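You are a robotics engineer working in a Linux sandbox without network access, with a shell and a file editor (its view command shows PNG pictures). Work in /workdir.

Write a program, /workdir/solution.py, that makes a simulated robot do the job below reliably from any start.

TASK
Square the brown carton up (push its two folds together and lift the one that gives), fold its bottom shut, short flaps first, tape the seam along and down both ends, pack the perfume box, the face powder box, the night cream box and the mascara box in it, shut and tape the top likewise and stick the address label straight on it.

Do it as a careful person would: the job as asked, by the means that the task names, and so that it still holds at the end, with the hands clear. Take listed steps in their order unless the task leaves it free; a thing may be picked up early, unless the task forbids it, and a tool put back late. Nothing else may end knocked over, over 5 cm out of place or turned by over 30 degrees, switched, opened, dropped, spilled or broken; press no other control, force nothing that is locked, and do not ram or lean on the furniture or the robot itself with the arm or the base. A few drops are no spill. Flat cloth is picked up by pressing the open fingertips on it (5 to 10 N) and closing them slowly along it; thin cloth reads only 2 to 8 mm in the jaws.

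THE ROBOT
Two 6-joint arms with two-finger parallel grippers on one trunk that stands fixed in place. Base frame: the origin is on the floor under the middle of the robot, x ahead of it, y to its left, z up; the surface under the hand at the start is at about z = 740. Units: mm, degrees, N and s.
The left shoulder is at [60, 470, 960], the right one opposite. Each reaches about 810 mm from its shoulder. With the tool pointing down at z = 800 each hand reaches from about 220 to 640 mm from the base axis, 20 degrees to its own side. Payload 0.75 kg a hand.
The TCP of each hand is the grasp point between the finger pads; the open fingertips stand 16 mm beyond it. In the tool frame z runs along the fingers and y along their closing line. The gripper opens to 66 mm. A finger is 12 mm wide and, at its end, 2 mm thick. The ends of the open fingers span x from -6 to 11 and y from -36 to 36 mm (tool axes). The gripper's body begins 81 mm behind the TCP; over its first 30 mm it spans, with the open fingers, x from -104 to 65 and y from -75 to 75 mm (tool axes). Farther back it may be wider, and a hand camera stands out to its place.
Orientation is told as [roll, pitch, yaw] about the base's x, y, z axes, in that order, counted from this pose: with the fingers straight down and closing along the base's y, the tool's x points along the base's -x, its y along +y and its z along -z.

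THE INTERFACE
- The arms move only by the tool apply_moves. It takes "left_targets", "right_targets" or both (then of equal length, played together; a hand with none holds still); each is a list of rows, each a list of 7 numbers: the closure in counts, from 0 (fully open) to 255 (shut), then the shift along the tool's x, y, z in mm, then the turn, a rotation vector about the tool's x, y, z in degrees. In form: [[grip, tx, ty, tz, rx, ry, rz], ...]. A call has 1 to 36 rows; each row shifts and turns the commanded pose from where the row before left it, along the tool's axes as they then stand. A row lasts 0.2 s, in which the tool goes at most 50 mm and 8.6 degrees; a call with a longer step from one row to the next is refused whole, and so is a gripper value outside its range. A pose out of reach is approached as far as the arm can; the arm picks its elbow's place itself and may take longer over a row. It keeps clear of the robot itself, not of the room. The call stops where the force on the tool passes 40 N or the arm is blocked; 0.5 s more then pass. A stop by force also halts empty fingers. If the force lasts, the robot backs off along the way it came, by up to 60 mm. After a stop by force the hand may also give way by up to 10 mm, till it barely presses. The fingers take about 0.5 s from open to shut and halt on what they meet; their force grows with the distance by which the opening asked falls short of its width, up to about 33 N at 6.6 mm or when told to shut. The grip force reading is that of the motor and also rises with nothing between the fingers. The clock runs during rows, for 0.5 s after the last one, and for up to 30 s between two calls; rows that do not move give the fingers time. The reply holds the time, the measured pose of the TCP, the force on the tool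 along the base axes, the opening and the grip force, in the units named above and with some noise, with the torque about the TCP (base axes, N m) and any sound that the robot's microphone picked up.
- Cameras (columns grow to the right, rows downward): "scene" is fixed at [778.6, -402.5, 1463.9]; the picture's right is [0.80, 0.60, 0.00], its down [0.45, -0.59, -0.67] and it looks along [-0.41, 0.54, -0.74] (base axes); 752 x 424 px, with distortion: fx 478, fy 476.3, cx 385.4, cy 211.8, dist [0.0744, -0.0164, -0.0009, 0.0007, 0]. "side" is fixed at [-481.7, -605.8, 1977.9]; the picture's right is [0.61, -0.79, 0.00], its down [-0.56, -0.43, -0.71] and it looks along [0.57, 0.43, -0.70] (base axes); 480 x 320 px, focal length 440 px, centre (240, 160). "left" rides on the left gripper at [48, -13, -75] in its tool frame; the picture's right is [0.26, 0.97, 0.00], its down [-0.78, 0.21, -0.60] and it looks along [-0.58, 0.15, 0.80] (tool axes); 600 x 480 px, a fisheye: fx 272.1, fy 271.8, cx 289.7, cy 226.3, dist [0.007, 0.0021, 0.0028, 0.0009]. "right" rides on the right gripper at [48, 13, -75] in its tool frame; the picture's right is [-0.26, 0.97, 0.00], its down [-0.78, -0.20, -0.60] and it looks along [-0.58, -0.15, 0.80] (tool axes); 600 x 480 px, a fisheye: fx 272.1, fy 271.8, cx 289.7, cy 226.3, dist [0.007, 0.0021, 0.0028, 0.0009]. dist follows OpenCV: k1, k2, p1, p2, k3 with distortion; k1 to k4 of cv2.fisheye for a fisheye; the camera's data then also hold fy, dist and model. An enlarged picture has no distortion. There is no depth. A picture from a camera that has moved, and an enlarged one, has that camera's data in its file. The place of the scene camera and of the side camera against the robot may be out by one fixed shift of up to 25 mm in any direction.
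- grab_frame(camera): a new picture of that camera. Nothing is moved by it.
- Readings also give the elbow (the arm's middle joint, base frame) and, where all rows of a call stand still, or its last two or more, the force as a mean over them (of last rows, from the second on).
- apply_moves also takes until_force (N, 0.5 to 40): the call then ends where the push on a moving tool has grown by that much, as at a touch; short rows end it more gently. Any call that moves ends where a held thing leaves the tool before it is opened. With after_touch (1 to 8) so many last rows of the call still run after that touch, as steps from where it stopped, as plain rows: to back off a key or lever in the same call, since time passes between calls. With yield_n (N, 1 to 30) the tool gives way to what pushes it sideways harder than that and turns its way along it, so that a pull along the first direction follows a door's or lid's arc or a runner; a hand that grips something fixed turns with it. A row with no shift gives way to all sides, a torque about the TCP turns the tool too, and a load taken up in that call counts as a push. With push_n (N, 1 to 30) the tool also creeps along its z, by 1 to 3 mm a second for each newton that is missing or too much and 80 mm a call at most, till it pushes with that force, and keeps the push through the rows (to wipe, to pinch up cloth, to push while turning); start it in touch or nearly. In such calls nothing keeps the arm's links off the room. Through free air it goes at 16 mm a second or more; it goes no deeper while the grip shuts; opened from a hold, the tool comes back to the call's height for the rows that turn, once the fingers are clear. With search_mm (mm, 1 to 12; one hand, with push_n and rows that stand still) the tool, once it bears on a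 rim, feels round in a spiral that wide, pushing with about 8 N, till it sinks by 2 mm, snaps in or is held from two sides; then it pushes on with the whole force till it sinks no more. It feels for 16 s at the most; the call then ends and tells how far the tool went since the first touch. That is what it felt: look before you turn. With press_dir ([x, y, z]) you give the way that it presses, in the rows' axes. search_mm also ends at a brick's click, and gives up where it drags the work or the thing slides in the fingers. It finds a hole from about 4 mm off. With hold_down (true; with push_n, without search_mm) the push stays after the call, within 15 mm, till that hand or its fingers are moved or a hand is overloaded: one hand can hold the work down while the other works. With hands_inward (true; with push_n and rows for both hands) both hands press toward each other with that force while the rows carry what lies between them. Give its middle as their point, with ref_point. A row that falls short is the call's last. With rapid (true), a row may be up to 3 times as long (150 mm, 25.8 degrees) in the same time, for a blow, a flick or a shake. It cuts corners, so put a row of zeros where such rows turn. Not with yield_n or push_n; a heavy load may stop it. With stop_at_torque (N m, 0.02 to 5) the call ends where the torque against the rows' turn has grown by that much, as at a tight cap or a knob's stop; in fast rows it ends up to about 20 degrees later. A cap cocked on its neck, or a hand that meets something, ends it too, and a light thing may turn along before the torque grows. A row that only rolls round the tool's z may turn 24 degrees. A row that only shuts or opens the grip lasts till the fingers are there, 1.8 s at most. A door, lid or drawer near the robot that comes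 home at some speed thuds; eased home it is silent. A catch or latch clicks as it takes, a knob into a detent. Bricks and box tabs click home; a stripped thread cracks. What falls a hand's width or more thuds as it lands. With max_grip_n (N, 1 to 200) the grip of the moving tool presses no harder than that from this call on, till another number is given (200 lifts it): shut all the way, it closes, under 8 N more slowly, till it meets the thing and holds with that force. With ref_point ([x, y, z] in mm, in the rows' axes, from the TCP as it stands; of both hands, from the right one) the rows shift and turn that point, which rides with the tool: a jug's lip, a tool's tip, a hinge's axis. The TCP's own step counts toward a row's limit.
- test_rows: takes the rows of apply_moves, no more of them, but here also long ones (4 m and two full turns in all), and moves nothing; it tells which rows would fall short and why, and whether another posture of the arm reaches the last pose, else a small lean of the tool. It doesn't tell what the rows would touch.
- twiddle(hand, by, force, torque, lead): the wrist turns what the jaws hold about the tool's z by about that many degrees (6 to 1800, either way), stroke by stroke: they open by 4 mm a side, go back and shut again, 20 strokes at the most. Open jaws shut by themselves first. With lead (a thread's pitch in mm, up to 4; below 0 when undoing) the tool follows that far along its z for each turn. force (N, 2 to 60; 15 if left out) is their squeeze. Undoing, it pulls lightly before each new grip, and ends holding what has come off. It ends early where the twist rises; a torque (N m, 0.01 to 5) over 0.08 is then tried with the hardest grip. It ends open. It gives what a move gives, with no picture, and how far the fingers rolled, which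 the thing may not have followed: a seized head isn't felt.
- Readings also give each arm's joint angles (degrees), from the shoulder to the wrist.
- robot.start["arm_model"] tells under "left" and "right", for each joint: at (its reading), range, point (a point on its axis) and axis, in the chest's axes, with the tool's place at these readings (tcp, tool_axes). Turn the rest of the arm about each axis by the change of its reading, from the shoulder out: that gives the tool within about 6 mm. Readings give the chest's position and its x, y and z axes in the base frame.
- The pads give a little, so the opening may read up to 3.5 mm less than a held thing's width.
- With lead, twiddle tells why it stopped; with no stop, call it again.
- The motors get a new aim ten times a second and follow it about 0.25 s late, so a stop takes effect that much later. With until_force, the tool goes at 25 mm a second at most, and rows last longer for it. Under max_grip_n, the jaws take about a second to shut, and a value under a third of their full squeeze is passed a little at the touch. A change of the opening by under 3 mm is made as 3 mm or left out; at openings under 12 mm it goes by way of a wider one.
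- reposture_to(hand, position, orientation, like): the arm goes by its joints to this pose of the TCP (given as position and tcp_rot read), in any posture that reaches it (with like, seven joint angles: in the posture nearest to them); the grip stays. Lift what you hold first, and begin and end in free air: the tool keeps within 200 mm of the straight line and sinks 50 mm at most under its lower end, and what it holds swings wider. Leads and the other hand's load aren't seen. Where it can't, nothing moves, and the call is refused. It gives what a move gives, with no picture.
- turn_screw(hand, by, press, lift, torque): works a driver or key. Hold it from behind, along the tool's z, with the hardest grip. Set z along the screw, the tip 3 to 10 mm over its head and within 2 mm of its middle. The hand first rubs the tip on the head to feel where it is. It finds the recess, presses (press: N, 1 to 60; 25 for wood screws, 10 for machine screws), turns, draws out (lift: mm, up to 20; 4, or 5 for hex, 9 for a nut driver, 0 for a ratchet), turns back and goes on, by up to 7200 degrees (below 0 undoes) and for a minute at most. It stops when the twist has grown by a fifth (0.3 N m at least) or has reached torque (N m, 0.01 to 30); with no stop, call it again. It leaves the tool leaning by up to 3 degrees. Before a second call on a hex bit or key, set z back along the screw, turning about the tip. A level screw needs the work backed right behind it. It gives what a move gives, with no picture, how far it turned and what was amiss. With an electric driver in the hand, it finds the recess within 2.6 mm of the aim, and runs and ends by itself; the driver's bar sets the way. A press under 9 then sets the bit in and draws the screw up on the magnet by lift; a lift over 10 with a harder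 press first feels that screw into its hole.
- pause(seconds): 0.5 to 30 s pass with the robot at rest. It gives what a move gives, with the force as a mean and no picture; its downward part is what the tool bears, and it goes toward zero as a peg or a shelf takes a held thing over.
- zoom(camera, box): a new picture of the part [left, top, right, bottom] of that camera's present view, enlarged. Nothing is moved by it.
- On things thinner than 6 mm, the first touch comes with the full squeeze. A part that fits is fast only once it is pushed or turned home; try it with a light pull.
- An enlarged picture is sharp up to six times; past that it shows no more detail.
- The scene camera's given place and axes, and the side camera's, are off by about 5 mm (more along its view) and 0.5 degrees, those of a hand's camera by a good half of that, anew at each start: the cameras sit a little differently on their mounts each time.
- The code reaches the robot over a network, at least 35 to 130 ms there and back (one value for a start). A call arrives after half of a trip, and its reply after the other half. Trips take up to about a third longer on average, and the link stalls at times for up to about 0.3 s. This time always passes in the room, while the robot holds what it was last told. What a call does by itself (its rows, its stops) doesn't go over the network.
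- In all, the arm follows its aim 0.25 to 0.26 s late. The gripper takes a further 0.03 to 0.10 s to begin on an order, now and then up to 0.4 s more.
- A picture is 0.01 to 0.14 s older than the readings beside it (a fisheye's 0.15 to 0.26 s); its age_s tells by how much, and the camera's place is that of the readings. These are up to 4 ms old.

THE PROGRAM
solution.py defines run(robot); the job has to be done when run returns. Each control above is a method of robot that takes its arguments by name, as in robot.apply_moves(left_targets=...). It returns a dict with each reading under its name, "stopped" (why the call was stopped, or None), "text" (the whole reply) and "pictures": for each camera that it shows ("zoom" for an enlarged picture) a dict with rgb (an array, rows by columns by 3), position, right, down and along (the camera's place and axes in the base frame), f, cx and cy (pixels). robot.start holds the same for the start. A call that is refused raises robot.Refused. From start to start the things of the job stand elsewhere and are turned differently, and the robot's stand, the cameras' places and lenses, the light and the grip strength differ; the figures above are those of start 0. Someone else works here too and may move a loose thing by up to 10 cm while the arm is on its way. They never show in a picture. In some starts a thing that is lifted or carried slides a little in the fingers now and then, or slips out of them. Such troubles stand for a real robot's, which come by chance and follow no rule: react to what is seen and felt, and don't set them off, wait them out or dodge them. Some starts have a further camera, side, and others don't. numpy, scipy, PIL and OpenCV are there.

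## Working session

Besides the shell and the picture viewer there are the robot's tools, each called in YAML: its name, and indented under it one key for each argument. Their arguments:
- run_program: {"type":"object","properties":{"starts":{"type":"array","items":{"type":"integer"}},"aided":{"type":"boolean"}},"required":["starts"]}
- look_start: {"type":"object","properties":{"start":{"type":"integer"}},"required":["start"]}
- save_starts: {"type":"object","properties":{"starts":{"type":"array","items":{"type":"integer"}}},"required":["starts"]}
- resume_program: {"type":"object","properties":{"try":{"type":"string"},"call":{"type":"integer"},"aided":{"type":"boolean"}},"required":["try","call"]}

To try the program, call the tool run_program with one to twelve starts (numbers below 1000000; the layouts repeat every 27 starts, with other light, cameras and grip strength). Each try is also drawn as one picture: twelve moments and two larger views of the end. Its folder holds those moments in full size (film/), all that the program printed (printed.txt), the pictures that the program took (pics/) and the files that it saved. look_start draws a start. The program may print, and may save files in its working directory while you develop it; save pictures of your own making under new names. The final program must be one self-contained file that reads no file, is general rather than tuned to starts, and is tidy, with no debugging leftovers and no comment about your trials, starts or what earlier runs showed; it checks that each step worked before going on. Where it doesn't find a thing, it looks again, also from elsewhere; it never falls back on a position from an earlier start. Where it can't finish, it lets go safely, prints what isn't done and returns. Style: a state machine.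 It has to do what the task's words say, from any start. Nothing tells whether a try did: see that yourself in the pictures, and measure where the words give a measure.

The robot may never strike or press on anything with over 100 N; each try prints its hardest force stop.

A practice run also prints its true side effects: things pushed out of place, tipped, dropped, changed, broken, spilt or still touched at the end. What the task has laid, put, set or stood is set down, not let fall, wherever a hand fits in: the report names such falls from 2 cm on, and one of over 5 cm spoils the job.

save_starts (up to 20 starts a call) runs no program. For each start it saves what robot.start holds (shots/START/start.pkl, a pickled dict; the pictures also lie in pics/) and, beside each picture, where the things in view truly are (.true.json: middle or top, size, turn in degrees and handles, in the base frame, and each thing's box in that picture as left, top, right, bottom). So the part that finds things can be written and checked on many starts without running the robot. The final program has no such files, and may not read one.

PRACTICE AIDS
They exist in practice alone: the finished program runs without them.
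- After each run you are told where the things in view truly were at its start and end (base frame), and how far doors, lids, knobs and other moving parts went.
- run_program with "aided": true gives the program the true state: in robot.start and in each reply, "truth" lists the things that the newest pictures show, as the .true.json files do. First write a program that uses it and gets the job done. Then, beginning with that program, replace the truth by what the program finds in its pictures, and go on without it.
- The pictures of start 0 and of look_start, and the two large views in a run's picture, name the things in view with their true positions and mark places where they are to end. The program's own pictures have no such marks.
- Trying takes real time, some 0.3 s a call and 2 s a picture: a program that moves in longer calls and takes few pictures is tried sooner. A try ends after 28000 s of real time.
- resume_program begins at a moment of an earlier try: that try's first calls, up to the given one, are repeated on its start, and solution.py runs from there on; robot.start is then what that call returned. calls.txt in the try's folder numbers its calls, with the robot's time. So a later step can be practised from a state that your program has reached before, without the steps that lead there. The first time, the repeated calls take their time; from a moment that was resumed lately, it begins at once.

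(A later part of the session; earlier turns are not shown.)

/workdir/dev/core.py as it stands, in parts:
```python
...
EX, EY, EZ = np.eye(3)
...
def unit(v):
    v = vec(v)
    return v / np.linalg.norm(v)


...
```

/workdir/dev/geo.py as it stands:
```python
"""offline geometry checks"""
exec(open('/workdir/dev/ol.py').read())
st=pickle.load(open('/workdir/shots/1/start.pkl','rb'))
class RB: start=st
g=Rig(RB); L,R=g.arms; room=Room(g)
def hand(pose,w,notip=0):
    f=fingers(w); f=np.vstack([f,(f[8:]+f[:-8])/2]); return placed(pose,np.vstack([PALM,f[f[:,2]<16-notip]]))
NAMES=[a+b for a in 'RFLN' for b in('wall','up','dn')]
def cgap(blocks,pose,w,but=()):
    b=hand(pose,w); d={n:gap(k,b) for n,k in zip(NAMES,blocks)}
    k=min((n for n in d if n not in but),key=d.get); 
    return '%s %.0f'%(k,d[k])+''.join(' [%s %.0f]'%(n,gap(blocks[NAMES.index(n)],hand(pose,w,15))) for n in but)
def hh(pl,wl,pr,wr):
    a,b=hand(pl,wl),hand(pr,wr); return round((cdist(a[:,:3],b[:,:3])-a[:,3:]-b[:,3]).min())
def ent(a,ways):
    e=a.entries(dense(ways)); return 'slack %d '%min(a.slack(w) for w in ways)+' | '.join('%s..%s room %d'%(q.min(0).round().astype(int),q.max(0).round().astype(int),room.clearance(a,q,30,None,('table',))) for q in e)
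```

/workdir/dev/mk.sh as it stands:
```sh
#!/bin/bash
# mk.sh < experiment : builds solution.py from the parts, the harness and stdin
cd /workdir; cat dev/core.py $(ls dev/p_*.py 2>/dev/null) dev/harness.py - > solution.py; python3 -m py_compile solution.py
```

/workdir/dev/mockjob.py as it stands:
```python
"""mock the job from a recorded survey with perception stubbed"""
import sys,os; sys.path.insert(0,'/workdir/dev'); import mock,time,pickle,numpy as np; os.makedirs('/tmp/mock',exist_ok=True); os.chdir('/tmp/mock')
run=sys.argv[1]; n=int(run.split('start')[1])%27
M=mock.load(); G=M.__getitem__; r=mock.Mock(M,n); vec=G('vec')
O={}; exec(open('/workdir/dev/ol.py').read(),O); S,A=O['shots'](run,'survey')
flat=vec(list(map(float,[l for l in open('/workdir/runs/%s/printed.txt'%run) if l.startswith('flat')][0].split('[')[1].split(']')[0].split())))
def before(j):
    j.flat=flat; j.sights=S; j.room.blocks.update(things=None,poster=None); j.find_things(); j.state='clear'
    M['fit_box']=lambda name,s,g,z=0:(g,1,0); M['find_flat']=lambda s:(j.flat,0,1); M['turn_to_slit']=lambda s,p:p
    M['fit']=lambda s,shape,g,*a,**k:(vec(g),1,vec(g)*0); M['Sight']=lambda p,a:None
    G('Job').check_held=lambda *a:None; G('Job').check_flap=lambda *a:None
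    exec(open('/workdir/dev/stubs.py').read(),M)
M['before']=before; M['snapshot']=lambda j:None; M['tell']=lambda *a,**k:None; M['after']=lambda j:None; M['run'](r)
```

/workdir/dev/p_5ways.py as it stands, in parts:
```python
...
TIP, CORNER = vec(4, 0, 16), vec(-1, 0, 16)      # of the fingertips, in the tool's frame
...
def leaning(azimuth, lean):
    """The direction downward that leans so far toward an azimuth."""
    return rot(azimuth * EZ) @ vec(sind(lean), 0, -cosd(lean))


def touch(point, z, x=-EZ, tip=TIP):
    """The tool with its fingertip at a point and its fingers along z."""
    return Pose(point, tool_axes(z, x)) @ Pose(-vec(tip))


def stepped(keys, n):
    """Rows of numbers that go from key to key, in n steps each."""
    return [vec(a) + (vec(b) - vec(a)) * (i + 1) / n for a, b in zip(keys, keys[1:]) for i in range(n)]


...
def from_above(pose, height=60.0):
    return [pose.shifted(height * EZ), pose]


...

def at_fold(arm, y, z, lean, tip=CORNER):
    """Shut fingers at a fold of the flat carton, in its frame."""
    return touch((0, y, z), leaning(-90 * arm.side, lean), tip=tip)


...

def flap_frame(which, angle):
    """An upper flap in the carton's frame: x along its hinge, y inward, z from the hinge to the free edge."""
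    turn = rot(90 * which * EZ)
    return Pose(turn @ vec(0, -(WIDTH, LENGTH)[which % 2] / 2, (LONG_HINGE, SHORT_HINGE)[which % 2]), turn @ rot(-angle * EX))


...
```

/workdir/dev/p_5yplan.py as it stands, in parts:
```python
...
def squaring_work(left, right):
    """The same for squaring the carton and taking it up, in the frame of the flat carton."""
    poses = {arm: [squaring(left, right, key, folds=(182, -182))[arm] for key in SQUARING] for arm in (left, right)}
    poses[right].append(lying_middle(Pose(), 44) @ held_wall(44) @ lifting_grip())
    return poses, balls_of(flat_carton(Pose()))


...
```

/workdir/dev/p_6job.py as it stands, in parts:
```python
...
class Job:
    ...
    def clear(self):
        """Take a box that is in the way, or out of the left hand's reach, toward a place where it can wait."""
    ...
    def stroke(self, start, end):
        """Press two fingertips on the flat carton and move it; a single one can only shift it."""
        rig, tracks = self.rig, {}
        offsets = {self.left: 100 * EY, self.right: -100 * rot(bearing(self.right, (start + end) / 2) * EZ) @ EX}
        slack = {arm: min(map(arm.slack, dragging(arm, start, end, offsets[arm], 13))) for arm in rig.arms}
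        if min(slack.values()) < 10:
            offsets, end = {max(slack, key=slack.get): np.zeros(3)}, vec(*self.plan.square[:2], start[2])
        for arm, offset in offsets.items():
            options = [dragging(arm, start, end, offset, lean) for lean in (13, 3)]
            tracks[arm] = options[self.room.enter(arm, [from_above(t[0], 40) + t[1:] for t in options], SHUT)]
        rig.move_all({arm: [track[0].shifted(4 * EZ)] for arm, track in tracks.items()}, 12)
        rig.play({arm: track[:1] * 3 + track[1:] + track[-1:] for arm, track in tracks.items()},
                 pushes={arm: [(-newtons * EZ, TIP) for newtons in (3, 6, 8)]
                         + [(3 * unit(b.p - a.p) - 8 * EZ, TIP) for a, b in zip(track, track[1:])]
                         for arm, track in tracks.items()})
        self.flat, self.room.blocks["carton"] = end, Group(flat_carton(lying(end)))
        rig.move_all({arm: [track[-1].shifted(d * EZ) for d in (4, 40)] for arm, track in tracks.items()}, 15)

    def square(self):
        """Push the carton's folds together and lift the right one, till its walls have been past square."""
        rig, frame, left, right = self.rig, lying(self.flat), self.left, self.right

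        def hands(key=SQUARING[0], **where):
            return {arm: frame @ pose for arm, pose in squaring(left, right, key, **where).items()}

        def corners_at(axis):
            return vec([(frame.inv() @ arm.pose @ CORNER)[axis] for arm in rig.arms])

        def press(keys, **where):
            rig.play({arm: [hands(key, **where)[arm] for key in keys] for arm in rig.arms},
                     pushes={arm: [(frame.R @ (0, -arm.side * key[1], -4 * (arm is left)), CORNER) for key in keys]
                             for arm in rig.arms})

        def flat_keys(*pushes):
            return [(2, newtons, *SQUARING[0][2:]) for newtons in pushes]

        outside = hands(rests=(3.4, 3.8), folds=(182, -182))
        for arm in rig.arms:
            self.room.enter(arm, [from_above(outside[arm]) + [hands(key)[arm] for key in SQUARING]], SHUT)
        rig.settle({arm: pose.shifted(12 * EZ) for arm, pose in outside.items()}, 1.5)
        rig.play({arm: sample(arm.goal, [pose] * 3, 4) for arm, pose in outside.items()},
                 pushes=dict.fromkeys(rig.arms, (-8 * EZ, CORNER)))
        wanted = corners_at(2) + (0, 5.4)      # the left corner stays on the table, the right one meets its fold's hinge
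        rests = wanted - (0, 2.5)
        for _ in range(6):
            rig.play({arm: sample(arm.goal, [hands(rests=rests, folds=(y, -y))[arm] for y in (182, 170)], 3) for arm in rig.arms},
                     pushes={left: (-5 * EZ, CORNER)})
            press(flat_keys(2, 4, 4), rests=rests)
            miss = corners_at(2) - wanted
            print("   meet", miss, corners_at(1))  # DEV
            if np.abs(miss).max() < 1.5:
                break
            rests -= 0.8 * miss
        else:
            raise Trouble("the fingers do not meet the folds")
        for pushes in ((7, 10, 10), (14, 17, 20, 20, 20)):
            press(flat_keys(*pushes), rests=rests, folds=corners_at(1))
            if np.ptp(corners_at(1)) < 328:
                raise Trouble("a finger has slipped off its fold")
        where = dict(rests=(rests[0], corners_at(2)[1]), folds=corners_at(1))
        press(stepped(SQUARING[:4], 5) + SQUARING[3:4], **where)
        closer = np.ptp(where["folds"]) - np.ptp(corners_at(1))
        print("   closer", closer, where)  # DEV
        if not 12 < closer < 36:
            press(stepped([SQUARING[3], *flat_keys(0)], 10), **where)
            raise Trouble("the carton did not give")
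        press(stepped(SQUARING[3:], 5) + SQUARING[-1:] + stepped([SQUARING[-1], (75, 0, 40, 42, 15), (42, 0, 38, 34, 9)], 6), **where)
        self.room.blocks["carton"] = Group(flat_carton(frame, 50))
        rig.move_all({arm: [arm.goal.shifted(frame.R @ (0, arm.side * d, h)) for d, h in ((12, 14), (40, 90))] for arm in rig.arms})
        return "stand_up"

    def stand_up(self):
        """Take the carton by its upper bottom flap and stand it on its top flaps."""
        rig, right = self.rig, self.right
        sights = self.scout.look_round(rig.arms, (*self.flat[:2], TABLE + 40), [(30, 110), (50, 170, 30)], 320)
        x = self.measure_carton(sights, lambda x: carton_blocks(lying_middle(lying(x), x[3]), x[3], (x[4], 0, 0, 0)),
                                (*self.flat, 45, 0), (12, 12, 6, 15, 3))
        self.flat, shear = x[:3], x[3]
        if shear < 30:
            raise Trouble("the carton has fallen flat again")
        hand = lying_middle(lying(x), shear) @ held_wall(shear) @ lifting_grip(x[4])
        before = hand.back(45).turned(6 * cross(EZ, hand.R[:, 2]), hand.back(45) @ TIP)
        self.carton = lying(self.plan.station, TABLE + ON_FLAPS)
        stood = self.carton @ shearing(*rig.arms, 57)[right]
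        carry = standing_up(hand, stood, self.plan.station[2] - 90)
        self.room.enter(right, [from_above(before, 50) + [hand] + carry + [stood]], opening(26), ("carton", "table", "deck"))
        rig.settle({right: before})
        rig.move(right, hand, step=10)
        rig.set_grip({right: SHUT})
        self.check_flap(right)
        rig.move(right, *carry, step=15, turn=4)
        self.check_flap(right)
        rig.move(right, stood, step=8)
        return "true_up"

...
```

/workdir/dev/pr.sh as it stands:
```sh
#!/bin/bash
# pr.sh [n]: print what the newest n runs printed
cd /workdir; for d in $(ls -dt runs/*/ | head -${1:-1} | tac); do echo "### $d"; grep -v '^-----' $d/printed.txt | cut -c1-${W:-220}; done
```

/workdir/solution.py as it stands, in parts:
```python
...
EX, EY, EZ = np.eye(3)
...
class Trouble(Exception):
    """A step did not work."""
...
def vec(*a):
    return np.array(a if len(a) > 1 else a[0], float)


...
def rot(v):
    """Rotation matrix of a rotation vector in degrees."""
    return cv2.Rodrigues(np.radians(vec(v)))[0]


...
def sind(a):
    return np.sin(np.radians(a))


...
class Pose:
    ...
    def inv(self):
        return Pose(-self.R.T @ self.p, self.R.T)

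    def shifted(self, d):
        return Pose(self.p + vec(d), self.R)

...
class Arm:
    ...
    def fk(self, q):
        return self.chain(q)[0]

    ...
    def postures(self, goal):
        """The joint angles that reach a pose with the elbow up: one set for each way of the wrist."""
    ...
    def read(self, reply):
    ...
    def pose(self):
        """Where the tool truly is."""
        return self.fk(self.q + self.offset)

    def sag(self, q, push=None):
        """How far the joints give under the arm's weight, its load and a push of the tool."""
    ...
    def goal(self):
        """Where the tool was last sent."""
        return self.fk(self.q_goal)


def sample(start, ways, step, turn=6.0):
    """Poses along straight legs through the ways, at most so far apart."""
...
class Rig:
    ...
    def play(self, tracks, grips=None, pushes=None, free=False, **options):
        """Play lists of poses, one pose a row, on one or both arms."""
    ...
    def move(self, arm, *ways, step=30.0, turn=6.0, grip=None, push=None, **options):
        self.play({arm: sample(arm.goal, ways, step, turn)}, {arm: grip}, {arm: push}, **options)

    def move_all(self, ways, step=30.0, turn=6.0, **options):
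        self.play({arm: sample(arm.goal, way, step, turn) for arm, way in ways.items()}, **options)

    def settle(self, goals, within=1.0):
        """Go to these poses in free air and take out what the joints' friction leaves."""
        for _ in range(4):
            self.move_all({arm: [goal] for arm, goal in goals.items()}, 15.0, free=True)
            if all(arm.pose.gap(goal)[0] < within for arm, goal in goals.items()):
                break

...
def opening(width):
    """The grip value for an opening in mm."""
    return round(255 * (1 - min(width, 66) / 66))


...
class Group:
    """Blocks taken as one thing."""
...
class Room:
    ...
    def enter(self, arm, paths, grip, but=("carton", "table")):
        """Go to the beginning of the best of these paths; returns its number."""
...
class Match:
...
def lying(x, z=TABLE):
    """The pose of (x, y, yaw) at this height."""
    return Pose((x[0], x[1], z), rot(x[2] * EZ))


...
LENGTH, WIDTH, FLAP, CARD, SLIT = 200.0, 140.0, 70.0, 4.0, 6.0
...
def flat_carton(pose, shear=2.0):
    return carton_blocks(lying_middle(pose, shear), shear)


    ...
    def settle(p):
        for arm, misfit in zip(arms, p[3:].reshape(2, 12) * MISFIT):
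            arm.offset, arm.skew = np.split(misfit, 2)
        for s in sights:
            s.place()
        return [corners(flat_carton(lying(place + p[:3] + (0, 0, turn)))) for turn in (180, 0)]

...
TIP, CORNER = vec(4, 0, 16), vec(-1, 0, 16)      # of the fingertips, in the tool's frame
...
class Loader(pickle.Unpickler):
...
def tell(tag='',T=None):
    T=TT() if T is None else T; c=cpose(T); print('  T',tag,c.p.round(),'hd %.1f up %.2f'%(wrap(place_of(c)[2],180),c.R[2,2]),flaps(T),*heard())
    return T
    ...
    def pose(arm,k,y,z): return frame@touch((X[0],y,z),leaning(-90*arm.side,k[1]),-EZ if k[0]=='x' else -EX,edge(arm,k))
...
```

```bash
cd /workdir
python3 - <<'E'
p='dev/p_5ways.py'; s=open(p).read()
a=s.index('def at_fold'); b=s.index('def flap_frame')
s=s[:a]+'''FOLD_JAWS = 12.0      # with one finger on the table, the other then meets the right fold at its hinge
FOLD_TIPS = vec(CORNER, (4, FOLD_JAWS / 2 + 2, 16))
SQUARING = [(2, 16, 23, 35, 0), (8, 16, 23, 35, 0), (16, 14, 23, 35, 0), (30, 10, 27, 35, 0), (45, 6, 38, 36, 5),
            (60, 4, 40, 39, 10), (75, 3, 40, 42, 12), (90, 2, 40, 42, 12), (103, 2, 45, 42, 12)]
"""Shear, push, lean of the left and of the right hand, and how far below its fold the right finger lies."""


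def squaring(key, rests=(4.3, 9.2), folds=(170, -170)):
    """Both hands at the flat carton, as the right one lifts its fold; they began at these heights and places."""
    shear, _, lean_left, lean_right, depth = key
    lifted = rot(-shear * EX) @ vec(0, depth - WIDTH, -0.3 * depth) - rot(-2 * EX) @ vec(0, -WIDTH, 0)
    return (touch((0, folds[0], rests[0] + 10 * (sind(lean_left) - sind(23))), leaning(-90, lean_left), -EZ, FOLD_TIPS[0]),
            touch((0, folds[1], rests[1]) + lifted, leaning(90, lean_right), -EX, FOLD_TIPS[1]))


'''+s[b:]
open(p,'w').write(s)
p='dev/p_5yplan.py'; s=open(p).read()
s=s.replace("poses = {arm: [squaring(left, right, key, folds=(182, -182))[arm] for key in SQUARING] for arm in (left, right)}","poses = dict(zip((left, right), map(list, zip(*[squaring(key, folds=(178, -178)) for key in SQUARING]))))")
open(p,'w').write(s)
p='dev/p_6job.py'; s=open(p).read()
a=s.index('    def square(self)'); b=s.index('    def stand_up')
s=s[:a]+'''    def square(self):
        """Push the carton's folds together and lift the right one, till its walls have been past square."""
        rig, frame, left, right = self.rig, lying(self.flat), self.left, self.right
        tips = dict(zip(rig.arms, FOLD_TIPS))
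        harder = 1.3 if self.troubles["square"] else 1.0

        def hands(key=SQUARING[0], **where):
            return {arm: frame @ pose for arm, pose in zip(rig.arms, squaring(key, **where))}

        def tips_at(axis):
            return vec([(frame.inv() @ arm.pose @ tips[arm])[axis] for arm in rig.arms])

        def press(keys, least=0.0, **where):
            forces = {left: [(0, -max(harder * key[1], least), -3) for key in keys], right: [(0, harder * key[1], 0) for key in keys]}
            rig.play({arm: [hands(key, **where)[arm] for key in keys] for arm in rig.arms},
                     pushes={arm: [(frame.R @ force, tips[arm]) for force in forces[arm]] for arm in rig.arms})

        slack, outside = (2, 0, *SQUARING[0][2:]), hands(folds=(177, -176))
        for arm, width in ((left, 0), (right, FOLD_JAWS)):
            self.room.enter(arm, [from_above(outside[arm]) + [hands(key)[arm] for key in SQUARING]], opening(width))
        rig.settle({arm: pose.shifted(14 * EZ) for arm, pose in outside.items()}, 1.5)
        rig.play({arm: sample(arm.goal, [pose] * 3, 4) for arm, pose in outside.items()},
                 pushes={arm: (-6 * EZ, tips[arm]) for arm in rig.arms})
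        where = dict(rests=tips_at(2), folds=tips_at(1)[1] + vec(342, 0))
        if np.any(where["rests"] > (8, 13)):
            raise Trouble("a finger has landed on the carton")
        for newtons in (3, 5, 7, 9, 11, 13):
            rig.move(left, hands(**where)[left], step=2, push=(frame.R @ (0, -newtons, -3), CORNER))
            if np.ptp(tips_at(1)) < 345:
                break
        press(stepped([slack, SQUARING[0]], 8), newtons + 1, **where)
        print("   met", newtons, where, tips_at(1), tips_at(2))  # DEV
        if np.ptp(tips_at(1)) < 330:
            raise Trouble("a finger has slipped off its fold")
        where["folds"] = tips_at(1)
        press(stepped(SQUARING[:3], 6) + SQUARING[2:3], **where)
        print("   16", np.hypot(np.ptp(tips_at(1)), np.ptp(tips_at(2))) - np.ptp(where["folds"]), tips_at(2))  # DEV
        press(stepped(SQUARING[2:4], 6) + SQUARING[3:4], **where)
        closer = np.ptp(where["folds"]) - np.hypot(np.ptp(tips_at(1)), np.ptp(tips_at(2)))
        print("   closer", closer, tips_at(2))  # DEV
        if not 5 < closer < 24:
            press(stepped([SQUARING[3], SQUARING[0], slack], 8), **where)
            raise Trouble("the carton did not give")
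        press(stepped(SQUARING[3:], 5) + SQUARING[-1:] + stepped([SQUARING[-1], (75, 0, 40, 42, 12), (42, 0, 38, 36, 5)], 6), **where)
        self.room.blocks["carton"] = Group(flat_carton(frame, 50))
        rig.move_all({arm: [arm.goal.shifted(frame.R @ (0, arm.side * d, h)) for d, h in ((12, 14), (40, 90))] for arm in rig.arms})
        return "stand_up"

'''+s[b:]
open(p,'w').write(s)
E
cat > dev/mj.sh <<'E'
#!/bin/bash
# mj.sh run : mock the current solution.py (checks that need physics are disabled)
cd /workdir; cp solution.py /tmp/keep.py; sed -i 's/^\( *\)raise Trouble("\(the carton did not give\|a finger has\).*/\1pass/; s/if not 5 < closer < 24:/if False:/' solution.py; python3 dev/mockjob.py $1 2>&1 | cut -c1-200; cp /tmp/keep.py solution.py
E
dev/mk.sh <<'E'
END='fold_short_flaps'
def before(j): j.troubles.clear()
def after(j):
    global END
    if j.troubles.total(): END=j.state
    tell()
E
dev/mj.sh 073_start6 | tail -32
```

```text
   enter left 0 [ 56.  37.  72.  -0.  71. -34.] [ 56.  45.  76.  -0.  59. -34.] 93
   box face powder box [0. 0. 0.] 1
   best [610.  360.  -11.3] [309.  16.  20.  27.  18.] gun
   enter left 0 [11. 53. 52.  0. 74. -0.] [11. 57. 54.  0. 69. -0.] 35
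== clear (call 94, 141 s)
== drag (call 95, 142 s)
   carton [480.7  94.3  78.9] 1 [0. 0. 0.]
   enter left 0 [33. 34. 92.  0. 41. -1.] [ 35.  34. 101.  -0.  32.   1.] 67
   enter right 0 [53. 53. 56.  0. 59. -2.] [56. 53. 63. -0. 51.  2.] 76
== drag (call 110, 175 s)
   carton [450.4  99.7  78.9] 1 [0. 0. 0.]
   enter left 0 [ 39.  26. 107.  -2.  34.   6.] [32. 41. 87.  1. 39. -3.] 65
   enter right 0 [52. 51. 58.  1. 58. -4.] [58. 58. 54. -1. 56.  4.] 64
== drag (call 126, 213 s)
   carton [465.2 102.3  34.5] 1 [0. 0. 0.]
   enter left 0 [ 37.  27. 104.  -2.  36.   6.] [31. 43. 84.  1. 40. -3.] 66
   enter right 0 [51. 54. 53.  1. 60. -4.] [58. 61. 48. -1. 59.  4.] 60
== drag (call 142, 253 s)
   carton [480. 105. -10.] 1 [ 0.  0. -0.]
== square (call 153, 278 s)
   enter left 0 [  13.   36.   87.   27.   59. -102.] [   6.   49.   86.   53.   63. -127.] 25
   enter right 0 [36. 36. 92. 46. 34. 11.] [47. 57. 43. 30. 47. 43.] 10
   met 3 {'rests': array([4.3, 9.2]), 'folds': array([ 166., -176.])} [ 166.  -176.1] [4.2 9.1]
   16 -3.0913657204884544 [ 4.2 42.8]
   closer 11.307381073327917 [ 4.9 74.3]
== stand_up (call 165, 310 s)
   carton [480. 105. -10.  45.   0.] 1 [ 0.  0. -0.  0.  0.]
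   enter right 0 [  70.   35.  114. -147.   57.   73.] [ 73.  23.  93. -63.  43.  90.] 156
== true_up (call 189, 368 s)
   enter left 0 [  34.   25.   65.   -0.   91. -122.] [  44.   20.   83.   -0.   77. -112.] 191
== end at fold_short_flaps (call 197, 388 s)
--------------------------------------------------------------------------------------------------------------------------------------------------------------------------------------------------------
```

resume_program:
  try: "077_start6"
  call: 230
  aided: true

```text
start 6: the program ran to its end; ended at 425 s after 21 calls; force stops 1, the hardest at 40 N; side effects: none; picture: runs/086_start6/film.png
truly, at the start (base frame, mm): brown carton middle [414.0, 111.0, 742.0], turned -11.0 degrees; perfume box middle [448.0, 323.0, 757.0], turned 32.0 degrees; brown carton inside top [406.0, 72.0, 813.0], turned -11.0 degrees; face powder box middle [319.0, -188.0, 752.0], turned -19.0 degrees; night cream box middle [650.0, 291.0, 758.0], turned -28.0 degrees; mascara box middle [366.0, -92.0, 751.0], turned 139.0 degrees; address label middle [512.0, -186.0, 815.0], turned -61.0 degrees; brown carton left top flap middle [400.0, 193.0, 748.0], turned to 0.0 degrees (shut 90.0, open 0.0); brown carton front top flap middle [430.0, 191.0, 742.0], turned to 0.0 degrees (shut 90.0, open 0.0); brown carton left wall middle [385.0, 117.0, 748.0], turned to 2.0 degrees (shut 90.0, open 0.0); brown carton left bottom flap middle [369.0, 41.0, 748.0], turned to 0.0 degrees (shut 90.0, open 0.0); brown carton front bottom flap middle [398.0, 31.0, 742.0], turned to 0.0 degrees (shut 90.0, open 0.0); brown carton back top flap middle [567.0, 163.0, 751.0], turned to 0.0 degrees (shut 90.0,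 open 0.0); brown carton back wall middle [551.0, 83.0, 751.0], turned to 178.0 degrees (shut 90.0, open 0.0); brown carton back bottom flap middle [535.0, 4.0, 751.0], turned to 0.0 degrees (shut 90.0, open 0.0); red tape gun middle [507.0, 484.0, 769.0], turned 6.0 degrees
truly, at the end (base frame, mm): brown carton middle [443.0, 136.0, 742.0], turned -28.0 degrees; perfume box middle [415.0, 573.0, 757.0], turned 65.0 degrees; brown carton inside top [424.0, 101.0, 813.0], turned -28.0 degrees; face powder box middle [328.0, 304.0, 752.0], turned 138.0 degrees; night cream box middle [388.0, 361.0, 758.0], turned 21.0 degrees; mascara box middle [312.0, 513.0, 751.0], turned -161.0 degrees; address label middle [512.0, -187.0, 815.0], turned -61.0 degrees; brown carton front top flap middle [481.0, 208.0, 742.0], turned to 0.1 degrees (shut 90.0, open 0.0); brown carton left top flap middle [453.0, 218.0, 748.0], turned to 0.3 degrees (shut 90.0, open 0.0); brown carton front bottom flap middle [404.0, 64.0, 742.0], turned to 0.0 degrees (shut 90.0, open 0.0); brown carton left bottom flap middle [379.0, 82.0, 748.0], turned to 0.4 degrees (shut 90.0, open 0.0); brown carton left wall middle [416.0, 150.0, 748.0], turned to 2.0 degrees (shut 90.0, open 0.0); brown carton back bottom flap middle [527.0, -2.0, 750.0], turned to 0.5 degrees (shut 90.0, open 0.0); brown carton back top flap middle [604.0, 141.0, 751.0], turned to 0.0 degrees (shut 90.0, open 0.0); brown carton right bottom flap middle [555.0, -13.0, 744.0], turned to -0.1 degrees (shut 90.0, open 0.0); brown carton back wall middle [566.0, 70.0, 751.0], turned to 178.0 degrees (shut 90.0, open 0.0)
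truly, parts that move: brown carton left top flap turns from 90 (shut) to 0 (open) degrees: 0 at the start, 0 to 0.4 on the way, 0.3 at the end; brown carton front top flap turns from 90 (shut) to 0 (open) degrees: 0 at the start, 0 to 0.1 on the way, 0.1 at the end; brown carton left wall turns from 90 (shut) to 0 (open) degrees: 2 at the start, 2 to 2 on the way, 2 at the end; brown carton left bottom flap turns from 90 (shut) to 0 (open) degrees: 0 at the start, 0 to 0.5 on the way, 0.4 at the end; brown carton front bottom flap turns from 90 (shut) to 0 (open) degrees: 0 at the start, 0 to 0 on the way, 0 at the end; brown carton back top flap turns from 90 (shut) to 0 (open) degrees: 0 at the start, 0 to 0 on the way, 0 at the end; brown carton back wall turns from 90 (shut) to 0 (open) degrees: 178 at the start, 178 to 178 on the way, 178 at the end; brown carton back bottom flap turns from 90 (shut) to 0 (open) degrees: 0 at the start, 0 to 0.5 on the way, 0.5 at the end
. 57. 55. -1. 55.  4.] 50
   [241 stop: stopped in row 11 (left hand): the force on the tool passed its limit ]
drag: stopped in row 11 (left hand): the force on the tool passed its limit at 40 N (the readings are from after the stop); the commanded pose is now the measured one
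  T  [499. 103. 733.] hd -36.4 up -0.20 bb=0 bt=0 bw=178 fb=0 ft=0 lb=0 lt=0 lw=2 rb=0
== end at drag (call 249, 425 s)
------------------------------------------------------------------------------------------------------------------------------------------------------------------------------------------------------------------------------------------------------------------------------------------------------------------------------------------------------------------------------------------------------------------------------------------------------------------------------------------------------------------------------------------------------------------------------------------------------------------------------------------------------------------------------------------------------------------------------------------------------------------------------------------------------------------------------------------------------------------------------------------------------------------------------------------------------------------------------------------------------------------------------------------------------------------------------------------------------------------------------------------------------------------------------------------------------------------------------------------------------------------------------------------------------------------------------------------------------------------------------------------------------------------------------------------------------------------------------------------------------------------------------------------------------------------------------------------------------------------------------------------------------------------------------------------------------------------------------------------------------------------------------------------------------------------------------------------------------------------------------------------------------------------------------------------------------------------------------------------------------------------------------------------------------------------------------------------------------------------------------------------------------------------------------------
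```

```bash
cd /workdir; W=190 dev/pr.sh
```

```text
### runs/086_start6/
restored (np.float64(0.3625408025469644), '/workdir/runs/077_start6/snap_228.key', 228, 382.4)
== drag (call 228, 382 s)
   carton [481.3  94.9  78.9] 0.99 [0.4 0.3 0.2]
   enter left 0 [36. 30. 99. -1. 38.  4.] [32. 43. 84.  0. 41. -2.] 77
   enter right 0 [50. 55. 51.  1. 61. -4.] [57. 57. 55. -1. 55.  4.] 50
   [241 stop: stopped in row 11 (left hand): the force on the tool passed its limit ]
drag: stopped in row 11 (left hand): the force on the tool passed its limit at 40 N (the readings are from after the stop); the commanded pose is now the measured one
  T  [499. 103. 733.] hd -36.4 up -0.20 bb=0 bt=0 bw=178 fb=0 ft=0 lb=0 lt=0 lw=2 rb=0
== end at drag (call 249, 425 s)
```

```bash
cd /workdir; cat > /tmp/b.py <<'E'
exec(open('/workdir/dev/geo.py').read())
for rad in (380,450,520,580,620):
  s=''
  for lean in (-13,-6,0,6,13,25):
    p=touch((60+rad,470,750),leaning(0,lean),-EX); qs=[q for q in L.postures(p) if q[4]>0]
    if not qs: s+='      -      '; continue
    q=qs[0]; s0=L.sag(q); C=vec([L.fk(q-(L.sag(q,(e,TIP))-s0))@TIP-p@TIP for e in np.eye(3)])
    s+=' r%.2f z%.1f x%.1f'%(C[0,2]/C[2,2],C[2,2],C[0,0])
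  print(rad,s)
E
python3 /tmp/b.py; grep -l "drag" runs/0[23]*/solution.py | head
```

```text
380  r0.78 z0.9 x1.0 r0.86 z0.9 x1.0 r0.91 z0.9 x1.1 r0.96 z1.0 x1.1 r1.00 z1.0 x1.1 r1.02 z1.1 x1.0
450  r0.69 z1.3 x0.9 r0.74 z1.3 x1.0 r0.79 z1.3 x1.0 r0.82 z1.3 x1.0 r0.85 z1.3 x1.0 r0.88 z1.4 x1.0
520  r0.59 z1.6 x0.8 r0.64 z1.6 x0.9 r0.68 z1.6 x0.9 r0.71 z1.7 x0.9 r0.74 z1.7 x1.0 r0.76 z1.8 x0.9
580       -            -       r0.59 z2.0 x0.9 r0.62 z2.0 x0.9 r0.65 z2.1 x0.9 r0.68 z2.1 x0.9
620       -            -            -            -       r0.59 z2.3 x0.8 r0.62 z2.4 x0.8
runs/032_start1/solution.py
```

```bash
cd /workdir
python3 - <<'E'
p='dev/p_6job.py'; s=open(p).read()
s=s.replace("offsets = {self.left: 100 * EY, self.right:","offsets = {self.left: vec(-26, 97, 0), self.right:")
s=s.replace('''for newtons in (3, 6, 8)]
                         + [(3 * unit(b.p - a.p) - 8 * EZ, TIP) for a, b in zip(track, track[1:])]
                         for arm, track in tracks.items()})
''','''for newtons in (2, 4, 5)]
                         + [(5 * (unit(b.p - a.p) - EZ), TIP) for a, b in zip(track, track[1:])]
                         for arm, track in tracks.items()})
        print("   stroke", start, end, *[(arm.pose.p - track[-1].p, arm.force) for arm, track in tracks.items()])  # DEV
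''')
open(p,'w').write(s)
E
cat > /tmp/std.py <<'E'
def before(j): j.troubles.clear()
def after(j):
    global END
    if j.troubles.total(): END=j.state
    tell()
E
cp /tmp/std.py dev/std.txt; (echo "END='fold_short_flaps'"; cat dev/std.txt) | dev/mk.sh
```

```text
(no output)
```

resume_program:
  try: "077_start6"
  call: 230
  aided: true

```text
start 6: the program ran to its end; ended at 642 s after 119 calls; force stops 0; side effects: none; picture: runs/087_start6/film.png
truly, at the start (base frame, mm): brown carton middle [414.0, 111.0, 742.0], turned -11.0 degrees; perfume box middle [448.0, 323.0, 757.0], turned 32.0 degrees; brown carton inside top [406.0, 72.0, 813.0], turned -11.0 degrees; face powder box middle [319.0, -188.0, 752.0], turned -19.0 degrees; night cream box middle [650.0, 291.0, 758.0], turned -28.0 degrees; mascara box middle [366.0, -92.0, 751.0], turned 139.0 degrees; address label middle [512.0, -186.0, 815.0], turned -61.0 degrees; brown carton left top flap middle [400.0, 193.0, 748.0], turned to 0.0 degrees (shut 90.0, open 0.0); brown carton front top flap middle [430.0, 191.0, 742.0], turned to 0.0 degrees (shut 90.0, open 0.0); brown carton left wall middle [385.0, 117.0, 748.0], turned to 2.0 degrees (shut 90.0, open 0.0); brown carton left bottom flap middle [369.0, 41.0, 748.0], turned to 0.0 degrees (shut 90.0, open 0.0); brown carton front bottom flap middle [398.0, 31.0, 742.0], turned to 0.0 degrees (shut 90.0, open 0.0); brown carton back top flap middle [567.0, 163.0, 751.0], turned to 0.0 degrees (shut 90.0, open 0.0); brown carton back wall middle [551.0, 83.0, 751.0], turned to 178.0 degrees (shut 90.0, open 0.0); brown carton back bottom flap middle [535.0, 4.0, 751.0], turned to 0.0 degrees (shut 90.0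, open 0.0); red tape gun middle [507.0, 484.0, 769.0], turned 6.0 degrees
truly, at the end (base frame, mm): brown carton middle [415.0, 99.0, 742.0], turned -76.0 degrees; perfume box middle [415.0, 573.0, 757.0], turned 65.0 degrees; brown carton inside top [377.0, 89.0, 813.0], turned -76.0 degrees; face powder box middle [310.0, 311.0, 752.0], turned 120.0 degrees; night cream box middle [388.0, 361.0, 758.0], turned 21.0 degrees; mascara box middle [312.0, 513.0, 751.0], turned -161.0 degrees; address label middle [512.0, -187.0, 815.0], turned -61.0 degrees; purple sponge pack middle [355.0, -360.0, 785.0], turned -90.0 degrees; hook rack sign middle [395.0, -575.0, 766.0], turned -90.0 degrees; pink sponge pack middle [455.0, -360.0, 785.0], turned -90.0 degrees; red tape gun middle [507.0, 484.0, 769.0], turned 6.0 degrees; notched bar middle [330.0, -575.0, 749.0], turned -90.0 degrees; orange sponge pack middle [555.0, -360.0, 785.0], turned -90.0 degrees; hook rack base middle [515.0, -575.0, 751.0], turned -90.0 degrees
truly, parts that move: brown carton left top flap turns from 90 (shut) to 0 (open) degrees: 0 at the start, 0 to 0.4 on the way, 0 at the end; brown carton front top flap turns from 90 (shut) to 0 (open) degrees: 0 at the start, 0 to 0.5 on the way, 0.5 at the end; brown carton left wall turns from 90 (shut) to 0 (open) degrees: 2 at the start, 2 to 51.7 on the way, 38.2 at the end; brown carton left bottom flap turns from 90 (shut) to 0 (open) degrees: 0 at the start, 0 to 0.4 on the way, 0.3 at the end; brown carton front bottom flap turns from 90 (shut) to 0 (open) degrees: 0 at the start, 0 to 1.1 on the way, 1.1 at the end; brown carton back top flap turns from 90 (shut) to 0 (open) degrees: 0 at the start, -0.2 to 0.8 on the way, 0.8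 at the end; brown carton back wall turns from 90 (shut) to 0 (open) degrees: 178 at the start, 128.3 to 178 on the way, 141.8 at the end; brown carton back bottom flap turns from 90 (shut) to 0 (open) degrees: 0 at the start, 0 to 0.8 on the way, 0.5 at the end
.5 -176.9] [4.3 9.1]
   16 -1.5279881171430816 [ 4.5 36.8]
   closer 9.00597942084579 [ 5.  72.3]
  T  [430.  36. 785.] hd -76.0 up -0.04 bb=0 bt=1 bw=142 lt=0 lw=38 rb=0 rt=0 rw=38
== stand_up (call 328, 605 s)
   carton [458.   87.7  -5.7  42.1  -0.5] 0.02 [ 3.9 10.3  2.2  1.8  2.9]
stand_up: the carton is not as it should be
  T  [0. 0. 0.] hd 0.0 up 1.00 
== end at stand_up (call 347, 642 s)
----------------------------------------------------------------------------------------------------------------------------------------------------------------------------------------------------------------------------------------------------------------------------------------------------------------------------------------------------------------------------------------------------------------------------------------------------------------------------------------------------------------------------------------------------------------------------------------------------------------------------------------------------------------------------------------------------------------------------------------------------------------------------------------------------------------------------------------------------------------------------------------------------------------------------------------------------------------------------------------------------------------------------------------------------------------------------------------------------------------------------------------------------------------------------------------------------------------------------------------------------------------------------------------------------------------------------------------------------------------------------------------------------------------------------------------------------------------------------------------------------------------------------------------------------------------------------------------------------------------------------------------------------------------------------------------------------------------------------------------------------------------------------------------------------------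--------------------------------------------------------------------------------------------------------------------------------------------------------------------------------------------------------------------------------------------------------------------------------------------------------------------------------------------------------------------------
```

```bash
cd /workdir; W=190 dev/pr.sh
```

```text
### runs/087_start6/
restored (np.float64(0.3625408025469644), '/workdir/runs/077_start6/snap_228.key', 228, 382.4)
== drag (call 228, 382 s)
   carton [481.1  94.9  78.9] 0.99 [0.4 0.3 0.2]
   enter left 0 [ 39.  28. 102.  -1.  36.   5.] [33. 39. 91.  1. 37. -3.] 72
   enter right 0 [50. 55. 51.  1. 61. -4.] [57. 57. 55. -1. 55.  4.] 50
   stroke [481.1  94.9  78.9] [475.5  92.4  36.9] (array([4.8, 6.5, 1.6]), array([-9.3,  4.1, 10.4])) (array([-4.9,  3.9, -0.4]), array([-1.6, -5.5,  4.5]))
  T  [513. 104. 733.] hd -39.2 up -0.20 bb=0 bt=0 bw=178 fb=0 ft=0 lb=0 lt=0 lw=2 rb=0
== drag (call 245, 418 s)
   carton [515.9 100.6  59.6] 0.99 [0.4 0.3 0.2]
   enter left 0 [32. 34. 91.  1. 42. -5.] [ 42.  28. 114.  -3.  25.   8.] 57
   enter right 0 [51. 61. 40.  1. 67. -5.] [60. 48. 74. -2. 45.  6.] 64
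   stroke [515.9 100.6  59.6] [402.9  95.3  59.6] (array([2.1, 1.6, 1.7]), array([ 6. , -2.1,  6.8])) (array([ 4. , -2.8,  3.5]), array([6.2, 3. , 8.7]))
  T  [404. 101. 733.] hd -36.6 up -0.20 bb=1 bt=0 bw=178 fb=0 ft=0 lb=0 lt=0 lw=2 rb=0
== drag (call 263, 461 s)
   carton [407.3  99.   61.9] 0.99 [0.4 0.3 0.2]
   enter left 0 [ 45.  20. 116.  -2.  30.   7.] [ 35.  34. 102.   2.  31.  -5.] 56
   enter right 0 [56. 45. 70.  0. 52. -2.] [59. 52. 65. -0. 50.  2.] 95
   stroke [407.3  99.   61.9] [438.6  94.5  28.4] (array([8.1, 8.2, 1.4]), array([-5.7,  4.4,  6.9])) (array([5.9, 2.5, 3.4]), array([-2. , -9.6,  9.7]))
  T  [446. 107. 749.] hd -54.9 up 0.09 bb=1 bw=178 fb=0 ft=0 lb=0 lt=0 lw=2 rb=0 rw=2
== drag (call 281, 503 s)
   carton [446.7  99.5  30.8] 0.99 [0.3 0.4 0.1]
   enter left 0 [ 41.  24. 110.  -2.  33.   6.] [34. 38. 94.  1. 36. -4.] 60
   enter right 0 [53. 50. 61.  1. 56. -2.] [57. 55. 59. -1. 53.  2.] 71
   stroke [446.7  99.5  30.8] [470.  90.  -5.] (array([6.9, 3.1, 1.9]), array([-3.9,  2.6,  3.1])) (array([-7.7,  7.5,  3.4]), array([-2.6, -8.3,  8.9]))
  T  [473.  99. 749.] hd 88.4 up 0.09 bb=0 bw=178 fb=0 ft=0 lb=0 lt=0 lw=2 rb=0 rw=2
== drag (call 299, 544 s)
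   carton [470.2  90.4  -6.1] 0.99 [0.2 0.4 0.1]
  T  [0. 0. 0.] hd 0.0 up 1.00 
== square (call 312, 571 s)
   enter left 0 [ 15.  33.  94.  29.  53. -98.] [   7.   45.   95.   58.   56. -129.] 18
   enter right 0 [34. 36. 93. 47. 37.  5.] [46. 53. 50. 34. 47. 35.] -1
   met 5 {'rests': array([4.5, 8.6]), 'folds': array([ 164., -178.])} [ 163.5 -176.9] [4.3 9.1]
   16 -1.5279881171430816 [ 4.5 36.8]
   closer 9.00597942084579 [ 5.  72.3]
  T  [430.  36. 785.] hd -76.0 up -0.04 bb=0 bt=1 bw=142 lt=0 lw=38 rb=0 rt=0 rw=38
== stand_up (call 328, 605 s)
   carton [458.   87.7  -5.7  42.1  -0.5] 0.02 [ 3.9 10.3  2.2  1.8  2.9]
stand_up: the carton is not as it should be
  T  [0. 0. 0.] hd 0.0 up 1.00 
== end at stand_up (call 347, 642 s)
```

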